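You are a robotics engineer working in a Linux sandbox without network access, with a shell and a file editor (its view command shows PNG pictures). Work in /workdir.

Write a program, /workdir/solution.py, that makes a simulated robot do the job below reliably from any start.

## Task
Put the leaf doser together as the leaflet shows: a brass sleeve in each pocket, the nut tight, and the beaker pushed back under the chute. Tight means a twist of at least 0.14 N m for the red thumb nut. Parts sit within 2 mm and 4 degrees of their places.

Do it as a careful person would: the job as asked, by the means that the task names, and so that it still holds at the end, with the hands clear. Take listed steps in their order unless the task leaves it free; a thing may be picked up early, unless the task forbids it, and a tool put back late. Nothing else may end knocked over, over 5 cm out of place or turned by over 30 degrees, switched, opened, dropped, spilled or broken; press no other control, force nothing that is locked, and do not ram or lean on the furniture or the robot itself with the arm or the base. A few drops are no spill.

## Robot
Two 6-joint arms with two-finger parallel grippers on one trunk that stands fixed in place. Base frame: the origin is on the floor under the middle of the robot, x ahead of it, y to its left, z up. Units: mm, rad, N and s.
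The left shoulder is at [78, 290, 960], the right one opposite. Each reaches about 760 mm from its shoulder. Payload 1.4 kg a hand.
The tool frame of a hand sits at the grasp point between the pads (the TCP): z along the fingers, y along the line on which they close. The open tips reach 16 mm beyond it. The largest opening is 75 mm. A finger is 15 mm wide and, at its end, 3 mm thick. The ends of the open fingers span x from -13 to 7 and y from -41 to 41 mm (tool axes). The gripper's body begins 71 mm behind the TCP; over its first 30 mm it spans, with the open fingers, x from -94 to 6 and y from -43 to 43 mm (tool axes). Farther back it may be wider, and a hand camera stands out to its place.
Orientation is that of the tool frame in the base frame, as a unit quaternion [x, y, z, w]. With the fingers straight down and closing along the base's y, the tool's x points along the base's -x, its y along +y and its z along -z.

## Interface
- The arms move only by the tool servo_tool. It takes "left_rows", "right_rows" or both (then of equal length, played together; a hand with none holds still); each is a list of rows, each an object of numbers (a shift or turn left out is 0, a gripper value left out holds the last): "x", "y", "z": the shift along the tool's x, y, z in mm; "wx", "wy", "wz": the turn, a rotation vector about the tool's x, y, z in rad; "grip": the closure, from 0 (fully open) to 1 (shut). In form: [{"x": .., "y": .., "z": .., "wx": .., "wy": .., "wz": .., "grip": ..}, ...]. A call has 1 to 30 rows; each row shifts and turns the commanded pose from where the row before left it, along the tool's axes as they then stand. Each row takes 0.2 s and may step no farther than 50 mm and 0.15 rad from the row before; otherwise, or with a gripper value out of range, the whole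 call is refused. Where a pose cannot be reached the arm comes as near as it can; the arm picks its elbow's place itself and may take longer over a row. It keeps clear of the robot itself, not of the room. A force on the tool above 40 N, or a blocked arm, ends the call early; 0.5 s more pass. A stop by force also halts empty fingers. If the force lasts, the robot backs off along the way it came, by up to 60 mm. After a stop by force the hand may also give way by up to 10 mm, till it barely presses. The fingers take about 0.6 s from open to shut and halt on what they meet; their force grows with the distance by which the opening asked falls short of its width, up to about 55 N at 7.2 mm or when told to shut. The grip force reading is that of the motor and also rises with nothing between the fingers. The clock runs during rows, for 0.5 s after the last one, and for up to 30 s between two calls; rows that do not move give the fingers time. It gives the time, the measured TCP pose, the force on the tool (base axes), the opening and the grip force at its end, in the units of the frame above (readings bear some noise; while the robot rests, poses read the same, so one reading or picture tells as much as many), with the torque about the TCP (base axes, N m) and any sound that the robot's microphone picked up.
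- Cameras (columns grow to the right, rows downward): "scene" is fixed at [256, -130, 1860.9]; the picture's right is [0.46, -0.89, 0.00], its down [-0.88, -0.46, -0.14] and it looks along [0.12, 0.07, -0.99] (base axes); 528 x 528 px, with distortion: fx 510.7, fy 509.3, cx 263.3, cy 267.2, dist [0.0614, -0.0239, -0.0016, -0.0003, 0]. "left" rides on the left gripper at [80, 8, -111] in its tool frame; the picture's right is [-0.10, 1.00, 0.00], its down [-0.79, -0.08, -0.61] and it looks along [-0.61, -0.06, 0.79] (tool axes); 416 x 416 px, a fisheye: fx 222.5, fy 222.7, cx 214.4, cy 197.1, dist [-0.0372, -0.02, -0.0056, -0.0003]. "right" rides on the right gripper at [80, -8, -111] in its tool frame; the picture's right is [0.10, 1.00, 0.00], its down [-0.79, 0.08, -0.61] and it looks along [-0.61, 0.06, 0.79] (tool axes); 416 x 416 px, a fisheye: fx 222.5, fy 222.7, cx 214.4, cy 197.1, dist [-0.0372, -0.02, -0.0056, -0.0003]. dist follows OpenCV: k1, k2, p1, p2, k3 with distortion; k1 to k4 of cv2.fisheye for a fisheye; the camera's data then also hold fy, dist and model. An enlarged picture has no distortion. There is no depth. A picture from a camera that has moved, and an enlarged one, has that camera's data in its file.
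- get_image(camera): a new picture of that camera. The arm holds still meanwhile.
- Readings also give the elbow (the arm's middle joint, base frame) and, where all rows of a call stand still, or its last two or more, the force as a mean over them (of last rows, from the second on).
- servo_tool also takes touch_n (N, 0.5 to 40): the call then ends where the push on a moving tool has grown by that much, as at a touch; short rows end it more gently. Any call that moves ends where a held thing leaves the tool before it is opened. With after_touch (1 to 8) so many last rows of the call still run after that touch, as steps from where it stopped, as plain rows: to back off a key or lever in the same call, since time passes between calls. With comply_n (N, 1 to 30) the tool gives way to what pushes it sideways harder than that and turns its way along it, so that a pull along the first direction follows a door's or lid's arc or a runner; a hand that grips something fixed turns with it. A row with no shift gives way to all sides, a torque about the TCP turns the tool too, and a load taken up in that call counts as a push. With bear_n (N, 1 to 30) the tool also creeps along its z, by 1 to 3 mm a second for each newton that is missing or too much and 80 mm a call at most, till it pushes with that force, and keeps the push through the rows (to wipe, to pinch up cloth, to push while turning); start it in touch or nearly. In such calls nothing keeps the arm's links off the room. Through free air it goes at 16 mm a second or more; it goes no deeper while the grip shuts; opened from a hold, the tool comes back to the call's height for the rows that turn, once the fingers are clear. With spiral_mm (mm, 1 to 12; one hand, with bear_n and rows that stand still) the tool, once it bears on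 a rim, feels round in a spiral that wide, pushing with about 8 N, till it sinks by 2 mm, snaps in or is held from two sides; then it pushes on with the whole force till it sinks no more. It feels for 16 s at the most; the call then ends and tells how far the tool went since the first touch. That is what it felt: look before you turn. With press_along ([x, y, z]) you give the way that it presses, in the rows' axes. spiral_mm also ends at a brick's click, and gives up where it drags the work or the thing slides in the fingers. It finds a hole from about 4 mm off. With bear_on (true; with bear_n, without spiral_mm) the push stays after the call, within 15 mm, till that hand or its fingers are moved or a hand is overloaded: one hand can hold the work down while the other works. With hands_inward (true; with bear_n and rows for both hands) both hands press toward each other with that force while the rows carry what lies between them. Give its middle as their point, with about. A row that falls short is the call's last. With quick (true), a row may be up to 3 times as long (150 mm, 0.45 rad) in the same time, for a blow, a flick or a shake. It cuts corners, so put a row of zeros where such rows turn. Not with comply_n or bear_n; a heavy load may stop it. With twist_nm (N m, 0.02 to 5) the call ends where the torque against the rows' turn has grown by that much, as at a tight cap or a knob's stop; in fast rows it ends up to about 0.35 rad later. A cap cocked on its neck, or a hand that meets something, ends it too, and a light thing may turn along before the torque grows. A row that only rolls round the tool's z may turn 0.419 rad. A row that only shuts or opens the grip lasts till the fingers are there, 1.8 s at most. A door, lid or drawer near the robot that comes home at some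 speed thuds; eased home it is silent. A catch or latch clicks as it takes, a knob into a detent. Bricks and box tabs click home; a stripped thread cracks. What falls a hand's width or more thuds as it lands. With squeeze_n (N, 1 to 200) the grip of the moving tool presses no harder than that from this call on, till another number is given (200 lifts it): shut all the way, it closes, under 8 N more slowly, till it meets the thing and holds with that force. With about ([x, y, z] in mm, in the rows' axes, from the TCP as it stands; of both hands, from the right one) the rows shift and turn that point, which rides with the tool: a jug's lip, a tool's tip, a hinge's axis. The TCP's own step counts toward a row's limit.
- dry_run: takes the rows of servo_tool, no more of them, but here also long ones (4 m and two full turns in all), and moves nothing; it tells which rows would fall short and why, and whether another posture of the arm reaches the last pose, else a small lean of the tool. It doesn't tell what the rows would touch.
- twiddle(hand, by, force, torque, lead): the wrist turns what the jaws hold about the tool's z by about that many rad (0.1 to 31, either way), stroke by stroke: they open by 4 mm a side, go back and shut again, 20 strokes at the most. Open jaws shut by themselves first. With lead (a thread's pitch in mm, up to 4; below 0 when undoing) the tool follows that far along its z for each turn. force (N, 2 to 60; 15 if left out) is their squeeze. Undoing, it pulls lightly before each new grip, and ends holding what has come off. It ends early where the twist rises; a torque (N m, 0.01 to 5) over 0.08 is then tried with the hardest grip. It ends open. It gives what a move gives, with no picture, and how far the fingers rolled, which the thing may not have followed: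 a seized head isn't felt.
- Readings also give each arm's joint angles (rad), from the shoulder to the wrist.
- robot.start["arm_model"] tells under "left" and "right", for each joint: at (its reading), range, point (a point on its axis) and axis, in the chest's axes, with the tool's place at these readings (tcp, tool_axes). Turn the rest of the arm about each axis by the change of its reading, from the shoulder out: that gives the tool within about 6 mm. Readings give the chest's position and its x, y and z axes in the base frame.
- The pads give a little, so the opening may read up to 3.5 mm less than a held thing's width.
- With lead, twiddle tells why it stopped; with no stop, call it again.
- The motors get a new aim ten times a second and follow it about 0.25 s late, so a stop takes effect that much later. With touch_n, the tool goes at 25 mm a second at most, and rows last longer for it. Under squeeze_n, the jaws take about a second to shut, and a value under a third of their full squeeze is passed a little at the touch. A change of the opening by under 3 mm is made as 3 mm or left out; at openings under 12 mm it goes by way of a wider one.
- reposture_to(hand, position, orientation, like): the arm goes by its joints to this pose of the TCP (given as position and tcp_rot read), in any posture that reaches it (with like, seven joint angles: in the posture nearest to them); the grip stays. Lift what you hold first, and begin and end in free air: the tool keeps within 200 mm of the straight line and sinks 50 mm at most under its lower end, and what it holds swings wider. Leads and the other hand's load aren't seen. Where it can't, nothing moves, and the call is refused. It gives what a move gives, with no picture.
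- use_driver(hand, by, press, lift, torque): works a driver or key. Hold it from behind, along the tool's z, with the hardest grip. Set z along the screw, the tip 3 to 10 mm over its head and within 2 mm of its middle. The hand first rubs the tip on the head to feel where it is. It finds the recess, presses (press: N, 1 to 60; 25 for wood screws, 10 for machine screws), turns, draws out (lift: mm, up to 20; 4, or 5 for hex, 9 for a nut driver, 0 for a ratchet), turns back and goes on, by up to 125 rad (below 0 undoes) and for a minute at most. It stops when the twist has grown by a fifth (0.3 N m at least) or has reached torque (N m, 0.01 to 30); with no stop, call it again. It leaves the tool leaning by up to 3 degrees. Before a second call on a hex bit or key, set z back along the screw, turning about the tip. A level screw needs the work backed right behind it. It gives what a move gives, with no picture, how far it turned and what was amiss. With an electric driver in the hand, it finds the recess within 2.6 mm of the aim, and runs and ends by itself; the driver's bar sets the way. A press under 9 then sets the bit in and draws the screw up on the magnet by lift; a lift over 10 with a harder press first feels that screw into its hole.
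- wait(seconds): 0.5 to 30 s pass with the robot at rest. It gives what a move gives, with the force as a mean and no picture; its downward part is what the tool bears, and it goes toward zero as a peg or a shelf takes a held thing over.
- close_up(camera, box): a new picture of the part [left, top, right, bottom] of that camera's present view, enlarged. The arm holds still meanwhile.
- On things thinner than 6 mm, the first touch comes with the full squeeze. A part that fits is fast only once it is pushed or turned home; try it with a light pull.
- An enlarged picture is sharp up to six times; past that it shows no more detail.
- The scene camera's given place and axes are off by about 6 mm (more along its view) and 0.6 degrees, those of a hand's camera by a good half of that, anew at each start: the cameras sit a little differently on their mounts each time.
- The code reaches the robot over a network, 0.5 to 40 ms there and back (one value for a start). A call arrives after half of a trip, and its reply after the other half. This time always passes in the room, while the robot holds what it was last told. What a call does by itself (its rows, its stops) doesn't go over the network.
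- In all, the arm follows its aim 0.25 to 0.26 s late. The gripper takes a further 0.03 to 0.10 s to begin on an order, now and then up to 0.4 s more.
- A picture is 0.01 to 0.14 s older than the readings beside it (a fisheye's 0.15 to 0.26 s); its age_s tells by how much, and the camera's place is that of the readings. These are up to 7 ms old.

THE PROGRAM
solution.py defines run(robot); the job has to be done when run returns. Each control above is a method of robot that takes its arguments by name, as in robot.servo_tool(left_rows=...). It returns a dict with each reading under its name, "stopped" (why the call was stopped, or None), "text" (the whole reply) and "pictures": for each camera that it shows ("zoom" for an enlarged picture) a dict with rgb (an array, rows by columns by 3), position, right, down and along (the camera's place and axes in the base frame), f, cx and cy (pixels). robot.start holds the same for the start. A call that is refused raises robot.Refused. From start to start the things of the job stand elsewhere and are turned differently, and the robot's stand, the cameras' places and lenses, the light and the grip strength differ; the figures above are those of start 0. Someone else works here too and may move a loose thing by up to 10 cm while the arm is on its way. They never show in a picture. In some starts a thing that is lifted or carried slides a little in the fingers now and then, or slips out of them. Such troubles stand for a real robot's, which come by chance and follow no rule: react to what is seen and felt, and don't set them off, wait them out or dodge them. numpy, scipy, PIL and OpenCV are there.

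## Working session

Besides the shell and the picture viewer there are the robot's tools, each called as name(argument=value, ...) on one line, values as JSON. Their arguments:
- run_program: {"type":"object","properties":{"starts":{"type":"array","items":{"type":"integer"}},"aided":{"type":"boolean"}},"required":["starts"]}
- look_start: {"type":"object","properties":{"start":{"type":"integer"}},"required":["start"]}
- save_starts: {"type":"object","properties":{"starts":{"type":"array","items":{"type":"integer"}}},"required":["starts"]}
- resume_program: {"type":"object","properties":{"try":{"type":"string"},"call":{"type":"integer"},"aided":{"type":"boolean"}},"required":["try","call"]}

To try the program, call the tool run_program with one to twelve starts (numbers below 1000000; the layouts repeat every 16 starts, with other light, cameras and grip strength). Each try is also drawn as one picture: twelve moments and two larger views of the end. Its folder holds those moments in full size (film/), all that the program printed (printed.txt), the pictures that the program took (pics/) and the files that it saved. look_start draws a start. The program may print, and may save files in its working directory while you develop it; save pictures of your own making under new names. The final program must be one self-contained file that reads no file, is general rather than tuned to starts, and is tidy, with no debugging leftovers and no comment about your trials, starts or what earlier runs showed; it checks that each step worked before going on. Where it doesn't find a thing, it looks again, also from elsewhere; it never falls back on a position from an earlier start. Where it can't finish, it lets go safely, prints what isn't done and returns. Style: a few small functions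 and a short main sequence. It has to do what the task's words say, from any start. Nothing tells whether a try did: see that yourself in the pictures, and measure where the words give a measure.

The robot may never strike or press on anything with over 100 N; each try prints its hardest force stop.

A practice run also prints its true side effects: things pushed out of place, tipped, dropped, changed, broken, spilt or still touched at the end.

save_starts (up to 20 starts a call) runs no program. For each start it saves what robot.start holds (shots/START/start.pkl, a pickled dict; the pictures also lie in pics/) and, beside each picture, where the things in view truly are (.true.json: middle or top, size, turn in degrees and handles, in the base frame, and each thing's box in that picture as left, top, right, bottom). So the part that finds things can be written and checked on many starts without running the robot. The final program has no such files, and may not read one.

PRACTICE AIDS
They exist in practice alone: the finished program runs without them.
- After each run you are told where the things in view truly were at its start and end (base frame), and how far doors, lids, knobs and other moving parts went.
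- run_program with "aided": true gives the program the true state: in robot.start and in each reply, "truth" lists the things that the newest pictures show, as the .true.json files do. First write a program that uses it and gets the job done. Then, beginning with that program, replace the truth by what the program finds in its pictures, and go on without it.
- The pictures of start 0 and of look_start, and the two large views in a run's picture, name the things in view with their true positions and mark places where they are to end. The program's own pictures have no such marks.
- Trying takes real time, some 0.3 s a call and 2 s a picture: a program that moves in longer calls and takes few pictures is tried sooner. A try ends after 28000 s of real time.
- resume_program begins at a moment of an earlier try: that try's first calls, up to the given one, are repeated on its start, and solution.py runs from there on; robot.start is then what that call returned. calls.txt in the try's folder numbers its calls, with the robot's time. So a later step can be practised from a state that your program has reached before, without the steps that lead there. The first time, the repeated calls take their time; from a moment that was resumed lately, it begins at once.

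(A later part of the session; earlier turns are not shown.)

```bash
cd /workdir; cat src/d_world.py src/f_plan.py
```

```text
# ------------------------------------------------------------- the bench

# Hue (degrees), saturation and value of each part, once the board is balanced to BOARD_COLOUR.
BOARD_COLOUR = np.array([130, 96, 74])
COLOURS = {
    'lid': ((200, 245), (.25, 1), (.1, 9)), 'wheel': ((-60, 300), (0, .36), (.6, 9)),
    'cover': ((-60, 300), (0, .2), (.25, 1.5)), 'nut': ((-15, 11), (.45, 1), (.1, 9)),
    'beaker': ((33, 55), (.52, 1), (.2, 9)), 'hopper': ((-60, 60), (0, .42), (0, 9)),
    'chute': ((9, 26), (.55, 1), (.08, 9)), 'sleeve': ((23, 42), (.56, 1), (.08, 9)),
}
TOPS = ('table', 'board')
FAIR = 0.36
COUNTS = dict.fromkeys(COLOURS, 1) | {'sleeve': len(POCKETS)}
# The two (r, z) corners on which a part lies when it has fallen over.
FLANKS = {'sleeve': ((14.9, 0), (14.9, 30)), 'chute': ((14.2, 8), (16, 34)), 'nut': ((15, 0), (15.2, 31)),
          'hopper': ((15.7, 3), (40, 73)), 'beaker': ((21.5, 0), (21.5, 42))}


def lying(kind):
    (r0, z0), (r1, z1) = FLANKS[kind]
    T = spin(Y, np.arctan2(z1 - z0, r1 - r0)) @ shift(-r0, 0, -z0)
    return shift(-carry(T, SHAPES[kind].middle)[0, X]) @ T


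def rests(kind):
    """The ways in which a part may rest on a level top."""
    yaws = {'wheel': angles(30)[:6], 'cover': angles(36)}.get(kind, [0])
    found = list(spin(Z, yaws) @ shift(-SHAPES[kind].middle[X]))
    if kind in FLANKS:
        found += list(spin(Z, angles(24)[:12 if kind == 'sleeve' else 24]) @ lying(kind))
        found += [shift(z=2 * SHAPES[kind].middle[Z]) @ spin(X, np.pi)] * (kind != 'sleeve')
    return found


class Thing:
    def __init__(self, kind, pose):
        self.kind, self.shape, self.pose = kind, SHAPES[kind], pose
        self.mounted = False

    @property
    def middle(self):
        return carry(self.pose, self.shape.middle)[0]

    def doubt(self, across, up, lean, yaw):
        """A covariance in the thing's own axes, from sigmas in the room's axes about its middle."""
        R = self.pose[:3, :3].T
        A = np.block([[R, np.cross(np.eye(3), self.shape.middle) @ R], [0 * R, R]])
        return A @ spread(across, across, up, lean, lean, yaw) @ A.T

    @property
    def points(self):
        return carry(self.pose, self.shape.points)

    def distance(self, points):
        return self.shape.distance(carry(inv(self.pose), points))


class Sight:
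    """An enlarged picture, where it was taken from, and what stands in front of the bench in it."""

    def __init__(self, view, camera, covers=(), slop=0):
        self.view, self.camera, self.covers = view, camera, list(covers)
        self.doubt = spread(*[slop] * 3, *[slop / 300] * 3)

    def covered_by(self, things, target):
        """The shapes, with their poses in the camera, that may hide some of the target."""
        def in_front(thing):
            a, b = thing.middle - self.camera[:3, 3], target.middle - self.camera[:3, 3]
            aside = norm(a - b * np.clip(a @ b / (b @ b), 0, 1))
            return thing.kind not in (*TOPS, 'rings', 'wall') and aside < thing.shape.radius + target.shape.radius
        return self.covers + [(thing.shape, inv(self.camera) @ thing.pose) for thing in things
                              if thing is not target and thing.kind not in target.kind and in_front(thing)]

    def colours(self, board):
        points = carry(inv(self.camera) @ board.pose, [
            (x, y, 0) for x in range(-110, 110, 15) for y in range(-350, 350, 15) if abs(y) > 90])
        x, y = self.view.pixels(points[self.view.shows(points)]).astype(int).T
        gain = BOARD_COLOUR / np.median(self.view.rgb[y, x] + 1., 0) if len(x) > 20 else 1.2
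        hsv = cv2.cvtColor(cv2.GaussianBlur(np.float32(self.view.rgb * gain / 255), (0, 0), 1), cv2.COLOR_RGB2HSV)
        hsv[..., 0] = (hsv[..., 0] + 60) % 360 - 60
        return hsv


class Bench:
    """The table with all that is known to be on it."""

    def __init__(self, pose):
        self.pose = pose
        self.stand, self.board, self.table = (Thing(kind, pose) for kind in ('stand', 'board', 'table'))
        self.fixtures = [self.stand, self.board, self.table, Thing('rings', pose), Thing('wall', pose)]
        self.parts = []

    def things(self, but=None):
        return [thing for thing in self.fixtures + self.parts if thing is not but]

    def all(self, kind):
        return [part for part in self.parts if part.kind == kind]

    def loose(self, kind):
        return [part for part in self.all(kind) if not part.mounted]

    def level(self, points):
        """The height of the top below each point."""
        x, y, _ = carry(inv(self.pose), points).T

        def over(xs, ys):
            return (x > xs[0]) & (x < xs[1]) & (y > ys[0]) & (y < ys[1])
        return BOARD_TOP + np.select([over(BASE_X, BASE_Y), over(BOARD_X, BOARD_Y), over(TABLE_X, TABLE_Y)],
                                     [BASE_TOP, 0, -BOARD], -BOARD - 0.5)

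    def footing(self, part):
        """The heights of the tops on which a part may bear."""
        points = part.points
        feet = points[points[:, Z] < points[:, Z].min() + (10 if tilt(part.pose) < 1 else 3)][::4]
        return np.unique([self.level(feet + (x, y, 0)) for x in (-2, 2) for y in (-2, 2)])

    def doubt(self, part, across):
        flat = len(self.footing(part)) == 1 and not 0.04 < tilt(part.pose) < 1
        return part.doubt(across, *((0.7, 0.005 if tilt(part.pose) < 1 else 0.05) if flat else (5, 0.15)), 0.12)

    def spots(self, spacing):
        points = carry(self.pose, [(x, y, 0) for x in np.arange(TABLE_X[0] + 20, 330, spacing)
                                   for y in np.arange(TABLE_Y[0] + 60, TABLE_Y[1] - 30, spacing)])
        return np.c_[points[:, :2], self.level(points)]

    def candidates(self, sight, kind, mask, spots):
        """Rough poses at which edges and colour speak for the part, the best first."""
        view, camera, shape, found = sight.view, sight.camera, SHAPES[kind], []
        for spot in spots:
            ray = carry(inv(camera), spot + (0, 0, shape.middle[Z]))
            scale, (x, y) = view.f / ray[0, Z], view.pixels(ray)[0].astype(int)
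            wide = int(scale * (50 + shape.radius / 2))
            if not view.shows(ray)[0] or mask[max(y - wide, 0):y + wide, max(x - wide, 0):x + wide].sum() < 0.3 * (
                    scale * shape.radius) ** 2:
                continue
            for T in shift(*spot) @ rests(kind):
                score, ray = slide(view, shape, inv(camera) @ T, 45 * scale, 3, (), mask)
                ray, middle = camera[:3, :3] @ ray, carry(T, shape.middle)[0]
                lift = self.level(camera[:3, 3] + ray * (middle[Z] - camera[Z, 3]) / ray[Z])[0] - spot[Z]
                found.append((score, shift(*(camera[:3, 3] + ray * (middle[Z] + lift - camera[Z, 3]) / ray[Z]
                                             - middle)) @ T))
        return sorted(found, key=lambda pair: -pair[0])

    def fits_in(self, part):
        """Whether the part is on the table and clear of all else that is known."""
        points = carry(part.pose, part.shape.skin[::5])
        return self.table.distance(np.r_[part.middle[:2], BOARD_TOP - 25])[0] < 8 and all(
            np.mean(other.distance(points) < 1) < 0.25 and norm(other.middle - part.middle) > 20
            for other in self.things(part) if other.kind not in TOPS)

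    def settle(self, part, eye):
        """Moves a part along the line of sight until it bears on the top."""
        ray, points = (part.middle - eye) / norm(part.middle - eye), part.points[::3]

        def misfit(t):
            return abs((points[:, Z] + t * ray[Z] - self.level(points + t * ray)).min()) + 0.05 * abs(t)
        part.pose = shift(*ray * min(np.arange(-25, 25), key=misfit)) @ part.pose

    def judge(self, sight, part, mask):
        """Fits a rough pose to the picture and scores it; a fallen part needs the better evidence."""
        covers = sight.covered_by(self.things(), part)
        for _ in range(2):
            C = fit([sight.view], part.shape, inv(sight.camera) @ part.pose, self.doubt(part, 2) + sight.doubt, covers)[0]
            part.pose = sight.camera @ C
            if len(self.footing(part)) == 1:
                break
            self.settle(part, sight.camera[:3, 3])
        x, y = skin_pixels(sight.view, part.shape, C, covers).astype(int).T
        colour = min(1, (3 if part.kind == 'hopper' else 2) * mask[y, x].sum() / (len(x) + 3))
        return agreement(sight.view, part.shape, C, covers) * colour * (0.75 if tilt(part.pose) > 2.2 else 1)

    def in_plain_view(self, sight, part):
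        C, covers = inv(sight.camera) @ part.pose, sight.covered_by(self.things(), part)
        return sight.view.shows(carry(C, part.shape.points)).all() and (
            len(skin_pixels(sight.view, part.shape, C, covers)) > 0.7 * len(skin_pixels(sight.view, part.shape, C)))

    def search(self, sight, kind, mask, hints):
        """The parts of a kind that the picture shows and that are not known yet, the surest first."""
        for thing in self.parts + self.fixtures[5:]:
            corners = carry(inv(sight.camera) @ thing.pose, thing.shape.points)
            if corners[:, Z].min() > 15:
                cv2.fillConvexPoly(mask, cv2.convexHull(sight.view.pixels(corners).astype(np.int32)), 0)
        judged = [(self.judge(sight, part, mask), part) for part in hints]
        most = len(hints) + 4 + 5 * (COUNTS[kind] - len(self.all(kind)))
        for rough, T in self.candidates(sight, kind, mask, self.spots(70 if sight.camera[Z, 3] > 1300 else 45)):
            part = Thing(kind, T)
            near = [other for _, other in judged[len(hints):] if norm(other.middle - part.middle) < 15]
            if rough > 0.1 and len(judged) < most and len(near) < 4 and self.fits_in(part):
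                if all(norm(other.pose[:3, Z] - T[:3, Z]) > 0.3 or kind in ('wheel', 'cover') for other in near):
                    judged.append((self.judge(sight, part, mask), part))
        self.judged[kind] = judged
        return [part for score, part in sorted(judged, key=lambda pair: -pair[0]) if score > FAIR]

    def update(self, sight, target=None):
        """Checks the loose parts against a picture and adds the missing ones that it shows; the target is sought anew."""
        hsv, added = sight.colours(self.board), []
        self.judged = {}
        for kind in COUNTS:
            mask = cv2.inRange(hsv, *np.array(COLOURS[kind], np.float32).T.copy()) / np.float32(255)
            doubted = [part for part in self.loose(kind) if part is target or (
                self.in_plain_view(sight, part) and self.judge(sight, Thing(kind, part.pose), mask) < FAIR)]
            self.parts = [part for part in self.parts if part not in doubted]
            if len(self.all(kind)) < COUNTS[kind]:
                found = self.search(sight, kind, mask, [Thing(kind, part.pose) for part in doubted])
                for part in found + [part for part in doubted if part is not target]:
                    if len(self.all(kind)) < COUNTS[kind] and self.fits_in(part):
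                        self.parts.append(part)
                        added += [part] * (part in found)
        return added


def locate(sight, shape, poses, reach, cell):
    """Of these poses, each shifted level by up to reach pixels, the one that the picture shows best."""
    def tried(T):
        C = inv(sight.camera) @ T
        score, ray = slide(sight.view, shape, C, reach, cell)
        ray, middle = sight.camera[:3, :3] @ ray, carry(T, shape.middle)[0]
        return score, shift(*(sight.camera[:3, 3] + ray * (middle[Z] - sight.camera[Z, 3]) / ray[Z] - middle)) @ T
    return max(map(tried, poses), key=lambda pair: pair[0])[1]
# ---------------------------------------------------------------- planning

PAD = np.array([-1.5, 0, 8])
DOWN, HEADROOM = spin(Y, np.pi), 24
# Where a part is held: x and y of the spot, the height of the fingers' lowest point, the width, the pitches (degrees).
HOLDS = {
    'sleeve': [(0, 0, 13, 29.8, range(-130, 131, 10))],
    'chute': [(0, 0, 27.5, 36, range(-130, 131, 10))],
    'wheel': [(0, 0, 32, 24, range(0, 61, 6))],
    'cover': [(PITCH_CIRCLE, 0, 15, 40, range(0, 61, 6))],
    'nut': [(0, 0, 19, 30.4, range(-130, 131, 10))],
    'hopper': [(0, y, 98, 3, range(-54, 55, 6)) for y in (39.2, -39.2)] + [(0, y, 102, 3, [58]) for y in (39.2, -39.2)]
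              + [(0, 0, 14, 31.4, [*range(-120, -59, 10), *range(80, 121, 10)])],
    'lid': [(0, 0, 14, 18, range(-30, 76, 5))],
    'beaker': [(0, 0, 24, 43, range(-130, 131, 10))],
}
# A fallen part may also be pinched by its two ends, this far from its axis.
END_HOLDS = {'sleeve': 8, 'chute': 7, 'nut': 7, 'beaker': 14}
# How far above its seat a part is clear of the doser, where the close fit begins, and where it is let go.
DEPTHS = {'chute': (39, 33, 13), 'wheel': (55, 43, 0), 'sleeve': (30, 30, 19), 'cover': (25, 12, 0), 'nut': (12, 12, 10),
          'hopper': (16, 16, 3), 'lid': (7, 7, 0), 'beaker': (8, 8, 0)}


def symmetries(kind):
    turns = spin(Z, angles({'cover': 1, 'wheel': 5}.get(kind, 36)))
    return np.concatenate([turns, turns @ shift(z=30) @ spin(X, np.pi)]) if kind == 'sleeve' else turns


def grasps(kind):
    """The tool's poses on a part, the gap at which to come, and how awkward each is at the seat."""
    found = []
    for x, y, foot, width, pitches in HOLDS[kind]:
        for pitch, yaw in product(np.radians(pitches), {'cover': angles(36), 'wheel': angles(35)[:7]}.get(kind, [0])):
            z = foot + 7.7 * abs(np.cos(pitch)) + 7.1 * abs(np.sin(pitch))
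            T = shift(x, y, z) @ spin(Z, yaw) @ spin(Y, -pitch) @ DOWN @ shift(*-PAD)
            found.append((T, min(width + 22, FULL_GAP), 0.6 * (pitch - 0.3) ** 2 + 3 * max(0, pitch - 1) + (foot > HOLDS[kind][0][2])))
    for side, up in product((1, -1), (0, 7)) if kind in END_HOLDS else ():
        half = SHAPES[kind].middle[Z]
        T = shift(z=half) @ spin(X, side * TURN / 4) @ shift(-up, 0, -END_HOLDS[kind]) @ shift(*-PAD)
        found.append((T, 2 * half + 20, np.inf))
    return [np.array(column) for column in zip(*found)]


def way_back(kind, T):
    """The line along which the hand comes to a part and leaves it."""
    return -BACK_OFF * T[..., :3, Z] if kind == 'hopper' else np.zeros_like(T[..., :3, Z]) + (0, 0, BACK_OFF)


def effort(arm, tools, gaps, backs, things, margin=0.07):
    """What it costs to work at each tool pose and to come there from tool + back; infinite where it can't be done."""
    costs, k = np.zeros(len(tools)), np.arange(len(tools))
    gaps, backs = gaps + costs, backs + costs[:, None]
    for share in (0, 1, 0.4):
        q = arm.joints_for(shift(*share * backs[k].T) @ tools[k])
        k, q = k[slack(q) > margin], q[slack(q) > margin]
        room = arm.clearances(q, gaps[k], things)
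        costs[k] += np.exp(-slack(q) / 0.12) + 0.05 * q[:, 0] ** 2 + 0.01 * np.exp(-room.clip(0) / 6) @ (1 + arm.radii)
        k = k[room.min(1) > 0]
    return np.where(np.isin(np.arange(len(tools)), k), costs, np.inf)


def options(arms, kind, poses, things, lift=0):
    """For each arm and grasp, the least effort over poses that are alike, and which pose that is."""
    holds, gaps, _ = grasps(kind)
    tools = (poses[:, None] @ holds).reshape(-1, 4, 4)
    backs = way_back(kind, tools) if not lift else lift * UP
    costs = np.array([effort(arm, tools, np.tile(gaps, len(poses)), backs, things) for arm in arms])
    costs = costs.reshape(len(arms), len(poses), -1)
    return costs.min(1), costs.argmin(1)


def stages(arms, bench, part):
    """Poses in which the part can be set down in between, on free and level places."""
    spots, radius = bench.spots(30), part.shape.radius
    level = [bench.level(spots + offset) == spots[:, Z] for offset in (spin(Z, angles(12)) @ shift(radius + 20))[:, :3, 3]]
    room = np.min([thing.distance(spots + 12 * UP) for thing in bench.things(part) if thing.kind not in TOPS], 0)
    faults = 1000 * ~np.all(level, 0) + 2 * (abs(spots[:, Y] - bench.pose[Y, 3]) - 460).clip(0) + 10 * (radius + 25 - room).clip(0) - room.clip(0, 120)
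    best = {np.argmin(faults + abs(norm(spots[:, :2] - (60, 300 * arm.side), axis=1) - reach))
            for arm, reach in product(arms, (280, 400, 520))}
    return [shift(*spots[k]) @ T for k in best for T in rests(part.kind) if tilt(T) < 2.2]


def plan(arms, bench, part, seats):
    """The first leg of the easiest way to a seat: arm, tool pose, gap, and where to set the part down if not there."""
    kind, others, alike = part.kind, bench.things(part), symmetries(part.kind)
    holds, gaps, awkward = grasps(kind)
    clear, _, release = DEPTHS[kind]
    start, which = options(arms, kind, part.pose @ alike, bench.things())
    goal = options(arms, kind, shift(z=release) @ seats, others, clear - release + HEADROOM)[0] + awkward
    first, stage = start + goal, None
    if not np.isfinite(first.min()):
        places = stages(arms, bench, part)
        middle = np.array([options(arms, kind, T @ alike, others + [Thing(kind, T)])[0] for T in places])
        last = (middle + goal).min((1, 2))
        last = np.minimum(last, [2 + ((one + middle).min((1, 2)) + last).min() for one in middle])
        best = np.argmin((start + middle).min((1, 2)) + last)
        first, stage = start + middle[best] + last[best], places[best]
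    if not np.isfinite(first.min()):
        raise Trouble(f'no way to take the {kind}')
    a, g = np.unravel_index(first.argmin(), first.shape)
    part.pose = part.pose @ alike[which[a, g]]
    return arms[a], holds[g], gaps[g], stage
```

```bash
cd /workdir; cat src/g_cell.py; cat dev/hook.py dev/x_job.py dev/x_nut.py dev/cfg.txt
```

```text
# --------------------------------------------------------------- surveying

def scene_view(robot, camera, points):
    """One sharp picture of the part of the scene that holds the points."""
    lens = robot.start['pictures']['scene']
    size, points = np.array(lens['rgb'].shape[1::-1]), carry(inv(camera), points)
    u, side = raw_pixels(lens, points), int(300 * lens['f'] / np.median(norm(points, axis=1)))
    u = u[(u > 0).all(1) & (u < size).all(1)]
    corners = np.clip(u.min(0) + np.unique((u - u.min(0)) // (side - 6), axis=0) * (side - 6) - 3, 0, size - side)
    boxes = [(0, 0, *size)] + [(*corner, *corner + side) for corner in corners]
    whole, *tiles = (robot.close_up(camera='scene', box=[int(n) for n in box])['pictures']['zoom'] for box in boxes)
    return View(mosaic(whole, tiles))


def work_space(pose):
    return carry(pose, list(product(range(-180, 261, 20), range(-500, 501, 20), (0, 100))))


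def find_bench(robot):
    """The bench with its leaflet, and a scene picture whose camera is placed so as to agree with it."""
    lens, shape = robot.start['pictures']['scene'], SHAPES['stand and board']
    camera = camera_pose(lens)
    whole = View(robot.close_up(camera='scene', box=[0, 0, *lens['rgb'].shape[1::-1]])['pictures']['zoom'])
    guesses = shift(*np.array(list(product((470, 600), (-70, 70), [BOARD_TOP]))).T)[:, None] @ spin(Z, np.linspace(-.2, .2, 9))
    pose = locate(Sight(whole, camera), shape, guesses.reshape(-1, 4, 4), 70, 2)
    view = scene_view(robot, camera, work_space(pose))
    C = fit([view], shape, inv(camera) @ pose, spread(12, 12, 10, .012, .012, .03))[0]
    if agreement(view, shape, C, ()) < 0.3:
        raise Trouble('the stand is not in sight')
    seen = camera @ C
    bench = Bench(shift(*seen[:2, 3], BOARD_TOP) @ spin(Z, np.arctan2(seen[Y, X], seen[X, X])))
    sight = Sight(view, bench.pose @ inv(C))
    guesses = bench.pose @ shift(230, 0, -BOARD) @ spin(Z, np.linspace(-.7, .7, 29))
    bench.fixtures.append(Thing('leaflet', locate(sight, SHAPES['leaflet'], guesses, 260, 8)))
    return bench, sight


def viewpoint(arm, things, spot, distance, avoid=()):
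    """A posture from which the hand camera looks down on a spot, unlike those to avoid."""
    q = RANDOM.uniform((-1.2, -0.6, 0.8, -0.3, -1, -1), (1.2, 1.2, 2.4, 1.4, 1, 1), (4000, 6))
    cameras = arm.tool_at(q) @ arm.mount
    rays = spot - cameras[:, :3, 3]
    away = norm(rays, axis=1)
    sideways = norm(rays / away[:, None] - cameras[:, :3, :3] @ (0, -0.3, 0.95), axis=1)
    costs = 5 * sideways ** 2 + 4 * np.log(away / distance) ** 2 + rays[:, Z] / away
    costs += sum(np.exp(-norm(q - other, axis=1) ** 2) for other in avoid)
    q = q[np.argsort(costs)[:200]]
    return q[np.argmax(arm.clearances(q, FULL_GAP, things).min(1) > 45)]


def calibrate(arm, bench):
    """Looks at the stand from several postures to learn the arm's errors."""
    target, postures = Thing('stand and board', bench.pose), []
    for distance in (420, 300, 300):
        postures.append(viewpoint(arm, bench.things(), bench.stand.middle, distance, postures))
        arm.travel(postures[-1], bench.things())
        if not arm.measure([arm.look(bench.stand.points, 30)], target, FIXED, bench.things()):
            print(f'the {arm.name} camera did not make out the stand')
    arm.park(bench.things())


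FIXED = spread(.2, .2, .2, .001, .001, .001)


class Cell:
    """The robot at its bench."""

    def __init__(self, robot):
        self.robot, self.arms, self.bench, self.camera, self.postures = robot, [], None, None, []
        self.arms += [Arm(robot, name, self.arms) for name in SIDES]

    def get_ready(self):
        for arm in self.arms:
            arm.follow([READY * (arm.side, 1, 1, 1, 1, 1)], FULL_GAP)
            arm.find_fingers()
            arm.park([])
        self.bench, sight = find_bench(self.robot)
        self.camera = sight.camera
        self.bench.update(sight)
        for arm in self.arms:
            calibrate(arm, self.bench)

    def survey(self):
        for arm in self.arms:
            arm.park(self.bench.things())
        self.bench.update(Sight(scene_view(self.robot, self.camera, work_space(self.bench.pose)), self.camera))

    def inspect(self, spot, radius, target=None):
        """Looks at a spot with the nearer hand's camera, from a new side each time; gives the parts found."""
        arm = min(self.arms, key=lambda arm: abs(spot[Y] - 300 * arm.side))
        self.postures.append(viewpoint(arm, self.bench.things(), spot, 2.1 * radius, self.postures))
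        try:
            arm.travel(self.postures[-1], self.bench.things(), FULL_GAP)
        except Trouble as trouble:
            print(f'looking: {trouble}')
            return []
        return self.bench.update(arm.sight(arm.look(spot, radius)), target)

    def find(self, kind):
        """A loose part of this kind that has just been seen from close by."""
        bench, self.postures = self.bench, []
        sweep = carry(bench.pose, list(product((-60, 140), (-150, 150, -400, 400), [0])))
        for spot in [None, *sweep, None, *sweep, None]:
            for part in sorted(bench.loose(kind), key=lambda part: abs(np.sin(tilt(part.pose))) + part.middle[X] / 1000):
                found = [other for other in self.inspect(part.middle, 125, part) if other.kind == kind]
                if found:
                    return found[0]
            self.survey() if spot is None else self.inspect(spot, 170)
        raise Trouble(f'the {kind} is nowhere to be seen')
import sys, pickle, os, time; sys.path.insert(0,'/workdir/dev')
np.set_printoptions(precision=1,suppress=True,linewidth=200)
cv2.setNumThreads(1)
class Spy:
    def __init__(s,robot): s.r=robot; s.start=robot.start; s.Refused=robot.Refused; s.n=0; s.log=[]
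    def __getattr__(s,name):
        if name.startswith('__'): raise AttributeError(name)
        def f(**kw):
            r=getattr(s.r,name)(**kw); s.n+=1; DEV['n']=s.n
            s.log.append((s.n,name,kw,{k:v for k,v in r.items() if k not in('pictures','arm_model')}|{'cam':camera_pose(p) for p in r.get('pictures',{}).values()}))
            if r.get('stopped'): say('STOP',r['stopped'])
            return r
        return f
DEV=dict(n=0,k=0,out=[],t=time.process_time())
def say(*a):
    with open('log.txt','a') as f: print('%3d'%DEV['n'],*a,file=f)
def six(e): return np.r_[e[:3],np.degrees(e[3:])]
_fit,_agree=fit,agreement
def fit(views,shape,prior,doubt,covers=()):
    r=_fit(views,shape,prior,doubt,covers); DEV['fit']=(views,shape,prior,doubt,covers,r); return r
def shot(tag):
    views,shape,prior,doubt,covers,(C,H,q)=DEV['fit']; a=_agree(views[0],shape,C,covers); DEV['k']+=1
    say('  fit',tag,'%.2f'%a,six(between(prior,C)),'sd',six(np.sqrt(np.diag(doubt))),'->',six(np.sqrt(np.diag(inv(H+inv(doubt))))))
    os.makedirs('fits',exist_ok=True); name='fits/%03d_%03d_%s'%(DEV['n'],DEV['k'],tag.replace(' ','_'))
    v=views[-1]; im=np.clip(v.rgb,0,255).astype(np.uint8).copy()
    for x,y in outline(v,shape,C,covers,200)[1]: cv2.circle(im,(int(x*16),int(y*16)),12,(0,255,0),-1,cv2.LINE_AA,4)
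    cv2.putText(im,'%d %s %.2f'%(DEV['n'],tag,a),(4,18),0,.6,(255,255,0),2,cv2.LINE_AA); cv2.imwrite(name+'.jpg',im[...,::-1])
    names={id(s):k for k,s in SHAPES.items()}
    pickle.dump(dict(views=[dict(jpg=cv2.imencode('.png',np.clip(v.rgb,0,255).astype(np.uint8))[1],f=v.f,cx=v.centre[0],cy=v.centre[1]) for v in views],kind=names.get(id(shape),'fingers'),prior=prior,doubt=doubt,C=C,H=H,covers=[(names.get(id(s),'fingers'),T) for s,T in covers],**DEV.get('arm',{})),open(name+'.pkl','wb'))
def _wrap(name,tag):
    f=getattr(Arm,name)
    def g(self,*a,**k):
        DEV['arm']=dict(side=self.side,q=self.q,gap=self.gap,mount=self.mount,aim=self.aim,held=self.held and self.held.kind)
        t=tag(self,*a)
        try: return f(self,*a,**k)
        finally: shot(self.name[0]+' '+t)
    setattr(Arm,name,g)
_wrap('measure',lambda s,v,t,*a:t.kind[:6]); _wrap('measure_grasp',lambda s,*a:'held '+s.held.kind); _wrap('find_fingers',lambda s:'fingers')
def freeze(obj,path):
    class P(pickle.Pickler):
        def persistent_id(s,o):
            if isinstance(o,Spy): return 'ROBOT'
            if isinstance(o,Shape): return next((k for k,v in SHAPES.items() if v is o),None)
            if isinstance(o,type) and o.__name__ in globals() and globals()[o.__name__] is o: return 'class '+o.__name__
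            if isinstance(o,View): return 'view'
    P(open(path,'wb')).dump(obj)
def thaw(path,robot=None):
    class U(pickle.Unpickler):
        def persistent_load(s,k): return robot if k=='ROBOT' else None if k=='view' else globals()[k[6:]] if k.startswith('class ') else SHAPES[k]
    return U(open(path,'rb')).load()

_app=Arm.approach
def _approach(self,goal,back,free=True):
    _app(self,goal,back,free); say('  app',(self.tool-goal)[:3,3],'q',(self.q-self.joints_for(goal))*1000,'F',self.reply[self.name+'_contact_force'])
Arm.approach=_approach

def describe(p): return '%s %s tilt %.0f az %.0f'%(p.kind,p.middle.round(),np.degrees(tilt(p.pose)),np.degrees(np.arctan2(p.pose[1,2],p.pose[0,2])))
_update=Bench.update
def _upd(self,sight,target=None):
    t=time.process_time(); before=[(p.kind,p.pose,p.mounted,p is target) for p in self.parts]; r=_update(self,sight,target); DEV['k']+=1
    sc={id(p):s for j in self.judged.values() for s,p in j}
    say('update %.0fs'%(time.process_time()-t),target and describe(target),'->','; '.join(describe(p)+' %.2f'%sc[id(p)] for p in r),'missing',[k for k in COUNTS if len(self.all(k))<COUNTS[k]]); self.judged=None
    os.makedirs('fits',exist_ok=True); name='fits/%03d_%03d_update'%(DEV['n'],DEV['k']); v=sight.view; im=np.clip(v.rgb,0,255).astype(np.uint8).copy()
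    pickle.dump(dict(png=cv2.imencode('.png',im)[1],f=v.f,cx=v.centre[0],cy=v.centre[1],camera=sight.camera,covers=[T for s,T in sight.covers],before=before,bench=self.pose,leaflet=self.fixtures[-1].pose),open(name+'.pkl','wb'))
    for p in self.parts:
        for x,y in outline(v,p.shape,inv(sight.camera)@p.pose,(),120)[1]: cv2.circle(im,(int(x*16),int(y*16)),12,(0,255,0) if p in r else (0,255,255),-1,cv2.LINE_AA,4)
    cv2.putText(im,'%d'%DEV['n'],(4,18),0,.6,(255,255,0),2,cv2.LINE_AA); cv2.imwrite(name+'.jpg',im[...,::-1]); return r
Bench.update=_upd
_plan=plan
def plan(arms,bench,part,seats):
    t=time.process_time(); arm,hold,gap,stage=r=_plan(arms,bench,part,seats)
    say('plan',arm.name,'pitch %.0f'%np.degrees(np.arccos(-hold[2,2])),'gap',gap,'stage',stage is not None and describe(Thing(part.kind,stage)),'%.0fs'%(time.process_time()-t)); return r
_take=take
def take(arm,bench,part,hold,gap):
    _take(arm,bench,part,hold,gap); say('taken',arm.gap,six(between(hold,inv(arm.grasp))))
def print(*a,**k):
    import builtins
    builtins.print(*a,**k)
    if not k and DEV['n']: say('PRINT',*a)
def run(robot):
    robot=Spy(robot); cfg=eval(open('/workdir/dev/cfg.txt').read()); steps=['chute','wheel']+['sleeve']*5+['cover','nut','tighten','hopper','lid','beaker','push']
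    try:
        if robot.start.get('time_s',1)>0:
            DEV['n']=robot.n=cfg['call']; folder='/workdir/runs/'+cfg['run']
            robot.start=pickle.load(open(folder+'/start.pkl','rb')); cell,done=thaw(folder+'/state%d.pkl'%cfg['call'],robot)
            for arm in cell.arms: arm.hand=make_hand(arm.side)
            for p in cell.bench.all('beaker'):
                if p.mounted: p.pose[2,3]=754
        else:
            cell,done=Cell(robot),0; cell.get_ready()
        pickle.dump(robot.start,open('start.pkl','wb'))
        for kind in steps[done:cfg['until']]:
            freeze((cell,done),'state%d.pkl'%robot.n); say('=====',kind,done,'%.0f'%time.process_time()); done+=1
            if kind=='tighten': tighten(cell.arms,cell.bench)
            elif kind=='push': push_beaker(cell.arms,cell.bench)
            else: mount(cell,kind)
        freeze((cell,done),'state%d.pkl'%robot.n)
        for arm in cell.arms: arm.park(cell.bench.things())
    finally:
        pickle.dump(robot.log,open('log.pkl','wb'))
def tighten(arms, bench):
    (nut,), holds, seat, yaws = bench.all('nut'), grasps('nut')[0], bench.pose @ SEATS['nut'][1][0], -angles(36)
    tools = (seat @ shift(z=-7) @ spin(Z, yaws) @ holds[:, None]).reshape(-1, 4, 4)
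    costs = np.array([effort(arm, tools, 46, 14 * UP, bench.things(nut)) for arm in arms]).reshape(2, -1, 36)
    a, g, k = np.unravel_index(sum(np.roll(costs, -i, 2) for i in range(8)).argmin(), costs.shape)
    arm, height = arms[a], 7
    say('ARM',arm.name,np.degrees(np.arccos(-holds[g][2,2])))
    def stroke(rows):
        return arm.joints_for(shift(z=height - 3.5) @ seat @ spin(Z, yaws[k] - np.linspace(0, 1.22, rows)) @ holds[g])
    def truth():
        T=arm.robot.log[-1][3].get('truth',[]); T=T['things'] if isinstance(T,dict) else T
        return {t['name'].split()[-1]:t for t in T}
    arm.travel(arm.line(arm.tool_at(stroke(2)[0]), 30 * UP)[-1], bench.things(), 46)
    height = nut_height(arm, bench, height); say(truth().get('nut'))
    arm.approach(arm.tool_at(stroke(2)[0]), 30 * UP, free=False)
    twists=[.2,.2,.2,.3,.3,.3,.3,.45,.45,.45,.7,.7]; last=0; firm=False
    for count in range(60):
        firm = firm or height < 0.6
        tw=twists.pop(0) if firm else .45
        arm.set_gap(0, squeeze_n=200 if firm else 30); r0=arm.reply; T0=arm.tool
        arm.glide(stroke(27 if firm else 10), twist_nm=tw); r1=arm.reply; T1=arm.tool; lag=T1[:3,:3]@between(links(arm.side,arm.q)[-1],arm.aim)[3:]; st=arm.stopped
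        arm.set_gap(46); r2=arm.reply
        arm.glide(stroke(10)[norm(stroke(10) - arm.q, axis=1).argmin()::-1])
        look=count % 4 == 0 or height < 1.5
        height = nut_height(arm, bench, height - 0.2) if look else height - 0.24
        t=truth() if look else {}; y=t.get('nut',{}).get('yaw',last); n=arm.name
        say('NUT',count,'h %.2f'%height,'tw',tw,'dyaw %.0f'%((y-last+180)%360-180),'hand %.0f'%np.degrees((T0[:3,:3]@between(T0,T1)[3:])[2]),(st or '')[8:18],'Mz',r0[n+'_torque'][2],r1[n+'_torque'][2],r2[n+'_torque'][2],'F',r1[n+'_contact_force'],'gap',r0[n+'_finger_gap'],r1[n+'_finger_gap'],'gf',r1[n+'_gripper_force'],'lag %.3f'%lag[2],t.get('nut',{}).get('centre'),[t.get(k,{}).get('yaw') for k in ('cover','stand')],carry(inv(nut.pose) @ arm.tool, PAD)[0],[l for l in r1['text'].split('\n') if 'sound' in l or 'heard' in l]); last=y
        if not twists: return arm.shift_by(BACK_OFF * UP)
def run(robot):
    robot=Spy(robot)
    try:
        cell=Cell(robot); cell.get_ready(); pickle.dump(robot.start,open('start.pkl','wb'))
        for kind in ('wheel','cover','nut'): mount(cell,kind)
        freeze((cell,9),'state%d.pkl'%robot.n)
        tighten(cell.arms,cell.bench)
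    finally:
        pickle.dump(robot.log,open('log.pkl','wb'))
dict(until=99,run='023_start13',call=542)
```

```bash
cd /workdir; cat src/a_geometry.py src/b_shapes.py
```

```text
"""Puts the leaf doser together.

Things are found by fitting their outlines to pictures, grasps are planned
against a model of the bench, and the hand cameras guide every fit.
Lengths are in mm, angles in rad, poses are 4 x 4 matrices in the base frame.
"""
from contextlib import suppress
from functools import cached_property
from itertools import product

import cv2
import numpy as np
from numpy.linalg import inv, norm
from scipy.spatial import ConvexHull
from scipy.spatial.transform import Rotation

X, Y, Z = 0, 1, 2
TURN = 2 * np.pi


class Trouble(Exception):
    """A step did not work."""


# ---------------------------------------------------------------- geometry

def shift(x=0, y=0, z=0):
    T = np.tile(np.eye(4), np.broadcast(x, y, z).shape + (1, 1))
    T[..., X, 3], T[..., Y, 3], T[..., Z, 3] = x, y, z
    return T


def spin(axis, angle):
    i, j = (axis + 1) % 3, (axis + 2) % 3
    T = np.tile(np.eye(4), np.shape(angle) + (1, 1))
    T[..., i, i] = T[..., j, j] = np.cos(angle)
    T[..., i, j], T[..., j, i] = -np.sin(angle), np.sin(angle)
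    return T


def step(six):
    """The pose made of a shift and a rotation vector."""
    T = shift(*six[:3])
    T[:3, :3] = Rotation.from_rotvec(six[3:]).as_matrix()
    return T


def between(A, B):
    """The step from pose A to pose B, in the axes of A."""
    T = inv(A) @ B
    return np.r_[T[:3, 3], Rotation.from_matrix(T[:3, :3]).as_rotvec()]


def carry(T, points):
    return np.atleast_2d(points) @ np.swapaxes(T[..., :3, :3], -1, -2) + T[..., None, :3, 3]


def angles(count):
    return np.arange(count) * TURN / count


def tilt(T):
    return np.arccos(np.clip(T[Z, Z], -1, 1))


def swing(a, b):
    """The smallest rotation that turns direction a into direction b."""
    axis = np.cross(a, b)
    return step(np.r_[0, 0, 0, axis * np.arctan2(norm(axis), np.dot(a, b)) / (norm(axis) + 1e-12)])


def spread(*sigmas):
    return np.diag(np.square(sigmas, dtype=float))


# -------------------------------------------------------------- kinematics

SIDES = {'left': 1, 'right': -1}
LIMITS = np.array([[-2.58, -1.535, 0.4, -1.535, -1.535, -2.059], [2.58, 2.059, 3.054, 1.535, 1.535, 2.059]])
AXES = (Z, Y, Y, Y, Z, X)
UPPER, FORE, CRANK, WRIST = 264., 245., 60., 74.1
TOOL = spin(Y, TURN / 4) @ shift(44, 0, 166.3)


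def links(side, q):
    """The frames of the six joints and of the tool."""
    offsets = (shift(60, 300 * side, 960), shift(20), shift(z=UPPER) @ spin(Y, -TURN / 4),
               shift(FORE, 0, CRANK), shift(WRIST), np.eye(4))
    frames = [np.eye(4)]
    for offset, axis, angle in zip(offsets, AXES, np.moveaxis(q, -1, 0)):
        frames.append(frames[-1] @ offset @ spin(axis, angle))
    return frames[1:] + [frames[-1] @ TOOL]


def solve(side, T):
    """The joint angles for tool poses; NaN where the arm is too short."""
    W = shift(-60, -300 * side, -960) @ T @ inv(TOOL)
    q0 = np.arctan2(W[..., Y, 3], W[..., X, 3])
    W = spin(Z, -q0) @ W
    bend = np.arctan2(-W[..., Z, X], W[..., X, X])
    out, up = W[..., X, 3] - 20 - WRIST * np.cos(bend), W[..., Z, 3] + WRIST * np.sin(bend)
    fore = np.hypot(FORE, CRANK)
    cosine = (out ** 2 + up ** 2 - UPPER ** 2 - fore ** 2) / (2 * UPPER * fore)
    elbow = np.arccos(np.where(abs(cosine) < 1, cosine, np.nan))
    q1 = np.arctan2(out, up) - np.arctan2(fore * np.sin(elbow), UPPER + fore * cosine)
    q2 = elbow + np.arctan2(CRANK, FORE)
    return np.stack([q0, q1, q2, bend - q1 - q2 + TURN / 4, np.arcsin(np.clip(W[..., Y, X], -1, 1)),
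                     np.arctan2(-W[..., Y, Z], W[..., Y, Y])], -1)


def slack(q):
    """How far the joints are from their limits; the elbow's way to a straight arm counts little."""
    return np.nan_to_num(np.minimum((q - LIMITS[0]) / (1, 1, 3, 1, 1, 1), LIMITS[1] - q), nan=-1).min(-1)


def weight_torques(side, q):
    """About what the arm's own weight puts on each joint, in N m."""
    frames = links(side, q)
    at = [frame[..., :3, 3] for frame in frames]
    masses = ((1, 1.3, (at[1] + at[2]) / 2), (2, 1.0, (at[2] + at[3]) / 2), (3, 0.45, (at[3] + at[4]) / 2),
              (5, 1.0, (at[4] + at[6]) / 2))
    return np.stack([sum(mass * (np.cross(centre - at[j], (0, 0, -9.81e-3)) * frames[j][..., :3, axis]).sum(-1)
                         for link, mass, centre in masses if link >= j) for j, axis in enumerate(AXES)], -1)
# ------------------------------------------------------------------ shapes

class Shape:
    """A rigid thing of turned walls and convex blocks: what shows of it, what it hides, how near it is."""

    def __init__(self, spacing=1.5):
        self.spacing = spacing
        self.points, self.tangents, self.skin = np.zeros((0, 3)), np.zeros((0, 3)), np.zeros((0, 3))
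        self.walls, self.holes, self.blocks, self.solids = [], [], [], []

    @cached_property
    def middle(self):
        return (self.points.min(0) + self.points.max(0)) / 2

    @cached_property
    def radius(self):
        return norm(self.points - self.middle, axis=1).max()

    def curve(self, points, tangents):
        self.points, self.tangents = np.vstack([self.points, points]), np.vstack([self.tangents, tangents])
        return self

    def ring(self, r, z, at=(0, 0), arc=(0, TURN)):
        a = np.linspace(*arc, int(r * (arc[1] - arc[0]) / self.spacing) + 6, endpoint=False)
        return self.curve(np.c_[at[X] + r * np.cos(a), at[Y] + r * np.sin(a), 0 * a + z],
                          np.c_[-np.sin(a), np.cos(a), 0 * a])

    def line(self, *corners):
        for a, b in zip(corners, corners[1:]):
            self.curve(*self.straight(np.array(a, float), np.array(b, float)))
        return self

    def straight(self, a, b):
        count = int(norm(b - a) / self.spacing) + 1
        return a + np.outer((np.arange(count) + .5) / count, b - a), np.tile((b - a) / norm(b - a), (count, 1))

    def wall(self, a, b, at=(0, 0)):
        """The surface of revolution between two (r, z) corners, with points strewn over it."""
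        k = np.arange(int((a[0] + b[0]) * norm(np.subtract(a, b)) / (8 * self.spacing ** 2)))
        r, z = (a + np.outer((k + .5) / max(len(k), 1), np.subtract(b, a))).T
        self.skin = np.vstack([self.skin, np.c_[at[X] + r * np.cos(2.4 * k), at[Y] + r * np.sin(2.4 * k), z]])
        self.walls += [(*at, *a, *b)] if a[0] or b[0] else []

    def lathe(self, profile, at=(0, 0), smooth=()):
        """A turned body from its closed (r, z) profile; the corners listed as smooth show no edge."""
        for a, b in zip(profile, profile[1:] + profile[:1]):
            self.wall(a, b, at)
        for i, (r, z) in enumerate(profile):
            if r and i not in smooth:
                self.ring(r, z, at)
        return self.solid(profile, at)

    def solid(self, profile, at=(0, 0)):
        corners = np.array(profile + [(-r, z) for r, z in profile[::-1]])
        low, size = corners[:, 1].min(), np.ptp(corners, axis=0) + 20
        inside = np.zeros((int(size[1] * 2), int(size[0] * 2)), np.uint8)
        for half in np.split(corners, 2):
            cv2.fillPoly(inside, [np.round((half + (size[0] // 2, 10 - low)) * 2).astype(np.int32)], 1)
        depth, gap = (cv2.distanceTransform(mask, cv2.DIST_L2, 0) / 2 for mask in (inside, 1 - inside))
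        self.solids.append((np.array([*at, low - 10]), (gap - depth)[:, int(size[0] // 2) * 2:]))
        return self

    def bore(self, profile, at):
        self.holes.append((*at, *profile[-1]))
        self.holes.append((*at, *profile[0]))
        self.walls += [(*at, *a, *b) for a, b in zip(profile, profile[1:])]
        for r, z in profile:
            self.ring(r, z, at)
        return self

    def block(self, corners):
        self.blocks.append(np.unique(ConvexHull(corners).equations.round(6), axis=0))
        return self

    def box(self, xs, ys, zs, T=np.eye(4), posts=False):
        outline = [(xs[0], ys[0]), (xs[1], ys[0]), (xs[1], ys[1]), (xs[0], ys[1]), (xs[0], ys[0])]
        low, high = (carry(T, [(*corner, z) for corner in outline]) for z in zs)
        for corners in list(zip(low, high))[:4] if posts else [high]:
            self.line(*corners)
        return self.block(np.vstack([low, high]))

    def plate(self, r, zs):
        """A disc drawn out to an ear, with edges at the given heights."""
        a = np.arccos((r - 14) / PIN)
        c, s = np.cos(a), np.sin(a)
        for z in zs:
            self.ring(r, z, arc=(a, TURN - a)).ring(14, z, (PIN, 0), (-a, a))
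            for side in (1, -1):
                self.line((r * c, side * r * s, z), (PIN + 14 * c, side * 14 * s, z))
        low, high = zs[0], zs[-1]
        self.lathe([(0, low), (r, low), (r, high), (0, high)], smooth=(1, 2))
        ear = ((r - 8, 30), (PIN + 14 * c, 14 * s), (PIN + 14, 4))
        return self.block([(x, side * y, z) for x, y in ear for side in (1, -1) for z in (low, high)])

    def edges(self, eye):
        """Points and tangents of the edges and of the silhouette as seen from the eye."""
        found = [(self.points, self.tangents)]
        for x, y, r0, z0, r1, z1 in self.walls:
            if abs(z1 - z0) > 1.4:
                cosine = (r0 + (r1 - r0) * (eye[Z] - z0) / (z1 - z0)) / (np.hypot(eye[X] - x, eye[Y] - y) + 1e-9)
                for a in (np.arccos(cosine), -np.arccos(cosine)) if abs(cosine) < 1 else ():
                    a += np.arctan2(eye[Y] - y, eye[X] - x)
                    found.append(self.straight(*(np.array([x + r * np.cos(a), y + r * np.sin(a), z])
                                                 for r, z in ((r0, z0), (r1, z1)))))
        return (np.vstack(column) for column in zip(*found))

    @np.errstate(all='ignore')
    def hides(self, points, eye):
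        rays = (eye - points) / norm(eye - points, axis=1, keepdims=True)
        hidden = np.zeros(len(points), bool)
        for x, y, r0, z0, r1, z1 in self.walls:
            flat = points[:, :2] - (x, y)
            if z0 == z1:
                t = (z0 - points[:, Z]) / rays[:, Z]
                hit = flat + t[:, None] * rays[:, :2]
                r = np.hypot(*hit.T)
                face = (t > 0.3) & (r > min(r0, r1)) & (r < max(r0, r1))
                for hx, hy, hr, hz in self.holes:
                    face &= hz != z0 or np.hypot(*(hit + (x - hx, y - hy)).T) > hr
                hidden |= face
                continue
            slope = (r1 - r0) / (z1 - z0)
            r, rate = r0 + slope * (points[:, Z] - z0), slope * rays[:, Z]
            a, b = (rays[:, :2] ** 2).sum(1) - rate ** 2, (flat * rays[:, :2]).sum(1) - r * rate
            root = np.sqrt(b * b - a * ((flat ** 2).sum(1) - r * r))
            for t in ((root - b) / a, (-root - b) / a):
                z = points[:, Z] + t * rays[:, Z]
                hidden |= (t > 0.3) & (z > min(z0, z1)) & (z < max(z0, z1))
        for planes in self.blocks:
            rate = rays @ planes[:, :3].T + 1e-12
            t = -(points @ planes[:, :3].T + planes[:, 3]) / rate
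            hidden |= np.where(rate > 0, t, 1e9).min(1) > np.where(rate < 0, t, 0).max(1).clip(0) + 0.3
        return hidden

    def distance(self, points):
        nearest = np.full(points.shape[:-1], 1e3)
        for origin, grid in self.solids:
            r, z = np.hypot(points[..., X] - origin[X], points[..., Y] - origin[Y]), points[..., Z] - origin[Z]
            i, j = (2 * z).round().clip(0, len(grid) - 1), (2 * r).round().clip(0, grid.shape[1] - 1)
            beyond = np.hypot(z - i / 2, r - j / 2)
            nearest = np.minimum(nearest, grid[i.astype(int), j.astype(int)] + (beyond - 0.4).clip(0) * 0.9)
        for planes in self.blocks:
            nearest = np.minimum(nearest, (points @ planes[:, :3].T + planes[:, 3]).max(-1))
        return nearest


# Measures of the doser, from the point where its spindle's axis meets the board.
PIN, PITCH_CIRCLE, BASE_TOP, DECK_TOP, BOARD, BOARD_TOP = 73, 40, 14, 112, 10, 740
BASE_X, BASE_Y, BOARD_X, BOARD_Y = (-114.8, 89.8), (-74.8, 74.8), (-123, 117.5), (-360, 360)
TABLE_X, TABLE_Y = (-172.5, 620), (-670, 630)
POCKETS = spin(Z, angles(5)) @ shift(PITCH_CIRCLE)
FINGER = np.array([(6.6, 14.7, -29.5), (6.3, 7.7, -12), (5.6, 3.1, 15.7), (5.6, 0, 15.7), (-5, 0, 14.3),
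                   (-18.3, 0.2, 0.5), (-48.9, 2.15, -34.5), (6.9, 1.7, -29.5), (7, 30, -65), (7, 3, -65), (-65, 3, -65)])


def make_stand():
    stand = Shape(2).plate(63, (100, 107, DECK_TOP))
    stand.bore([(18.6, DECK_TOP), (18.6, 107), (14.8, 107), (14.8, 100)], (-PITCH_CIRCLE, 0))
    stand.lathe([(0, DECK_TOP), (6, DECK_TOP), (6, 153.5), (4.7, 155), (3.8, 155), (3.8, 165.5), (2.9, 167), (0, 167)],
                smooth=(2, 4, 5))
    stand.lathe([(0, DECK_TOP), (9, DECK_TOP), (9, 142.4), (5, 142.4), (5, 155), (2, 160), (0, 160)], (PIN, 0), (4,))
    stand.box(BASE_X, BASE_Y, (0, BASE_TOP - 2.2)).box((30.4, 65.6), (-17, 17), (BASE_TOP, 100), posts=True)
    for a in (-.87, 0, .87):
        stand.box((22.5, 26.5), (-10.5, 10.5), (BASE_TOP, 23.5), shift(-PITCH_CIRCLE) @ spin(Z, a))
    return stand


def make_rings():
    rings = Shape(2).lathe([(14.7, 0), (20.6, 0), (20.6, 16), (14.7, 16)], (-77.5, 135))
    return rings.lathe([(15.7, 0), (21.6, 0), (21.6, 20), (15.7, 20)], (47.5, -290))


def make_wheel():
    wheel = Shape().lathe([(6.45, 0), (59.7, 0), (59.7, 30), (12, 30), (12, 41), (11, 42), (6.45, 42)], smooth=(4,))
    for pocket in POCKETS:
        wheel.bore([(15.45, 30), (15.45, 0)], pocket[:2, 3])
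    return wheel


def make_cover():
    cover = Shape().plate(62, (0, 12)).bore([(12.5, 12), (12.5, 0)], (0, 0)).bore([(5.6, 12), (5.6, 0)], (PIN, 0))
    return cover.lathe([(16.6, 12), (20, 12), (20, 28), (16.6, 28)], (PITCH_CIRCLE, 0))


def make_leaflet():
    return Shape(6).box((-206, 206), (0, 304), (-3, 0), spin(Z, -TURN / 4) @ spin(X, 1.05)).block(
        [(x, y, z) for x, z in ((4, 0), (190, 0), (150, 255)) for y in (-206, 206)])


def make_fingers(gap):
    fingers = Shape(1)
    for side in (1, -1):
        corners = (FINGER + (0, gap / 2, 0)) * (1, side, 1)
        fingers.line(*corners[:7]).block(corners[1:8]).block(corners[[0, 1, 6, 7, 8, 9, 10]])
    return fingers


def make_hand(side):
    """Spheres round hand and camera, margins included: x, y, z, radius, and the shift in y for each mm of gap."""
    finger = Shape(7).line(*FINGER[[8, 0, 1, 2, 4, 5, 6, 10]]).line(*FINGER[[3, 7, 9]]).line(*FINGER[[0, 6]]).points
    spheres = [(x, way * y, z, 1 + max(0, -z / 15), way / 2) for x, y, z in [*finger, *FINGER] for way in (1, -1)]
    spheres += [(x, y, z, 13, 0) for x in (-86, -58, -30, -2) for y in (-35, 0, 35) for z in (-79, -95)]
    spheres += [(-44, 0, z, 40, 0) for z in (-115, -140, -166)] + [(x, 0, -135, 18, 0) for x in (5, 30, 55)]
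    return np.array(spheres + [(89, 8 * side, -123, 29, 0)])


def make_body():
    """The room that the robot keeps free round its trunk and shoulders."""
    body = Shape(50).box((-200, 157), (-520, 520), (0, 852)).box((-200, 80), (-130, 130), (850, 1500))
    for side in SIDES.values():
        body.solid([(0, 850), (70, 850), (70, 1015), (0, 1015)], (60, 300 * side))
    return body


def union(*shapes):
    whole = Shape(shapes[0].spacing)
    for shape in shapes:
        whole.curve(shape.points, shape.tangents)
        whole.walls, whole.holes = whole.walls + shape.walls, whole.holes + shape.holes
        whole.blocks, whole.solids = whole.blocks + shape.blocks, whole.solids + shape.solids
    return whole


SHAPES = {
    'stand': make_stand(),
    'board': Shape(6).box(BOARD_X, BOARD_Y, (-BOARD, 0)),
    'rings': make_rings(),
    'table': Shape(20).box(TABLE_X, TABLE_Y, (-BOARD - 30, -BOARD)),
    'wall': Shape(50).box((-600, 900), (-750, -655), (-100, 900), posts=True),
    'leaflet': make_leaflet(),
    'chute': Shape(1).lathe([(9.3, 0), (11.3, 0), (14.2, 8), (14.2, 34), (18, 34), (18, 39), (12.3, 39), (12.3, 8)],
                            smooth=(2, 7)),
    'wheel': make_wheel(),
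    'sleeve': Shape(1).lathe([(12.3, 0), (14, 0), (14.9, 2.5), (14.9, 27.5), (14, 30), (12.3, 30)], smooth=(2, 3)),
    'cover': make_cover(),
    'nut': Shape(1).lathe([(4, 0), (15, 0), (15, 3), (8.8, 3), (8.8, 19), (15.2, 19), (15.2, 31), (4, 32)]),
    'hopper': Shape(2).lathe([(12.5, 0), (14.4, 0), (15.7, 3), (15.7, 36.5), (40, 73), (40, 115), (38.4, 115),
                              (38.4, 73.5), (12.5, 37)], smooth=(2, 3, 4, 7, 8)),
    'lid': Shape().lathe([(0, 0), (34.4, 0), (36.7, 2.5), (36.7, 7.1), (41, 7.1), (41, 9.5), (40, 10.7), (9, 10.7),
                          (9, 26.2), (7.7, 28), (0, 28)], smooth=(2, 5, 8)),
    'beaker': Shape(1).lathe([(0, 0), (21.5, 0), (21.5, 42), (19.9, 42), (19.9, 2), (0, 2)]),
}
SHAPES['stand and board'] = union(SHAPES['stand'], SHAPES['board'], SHAPES['rings'])
```

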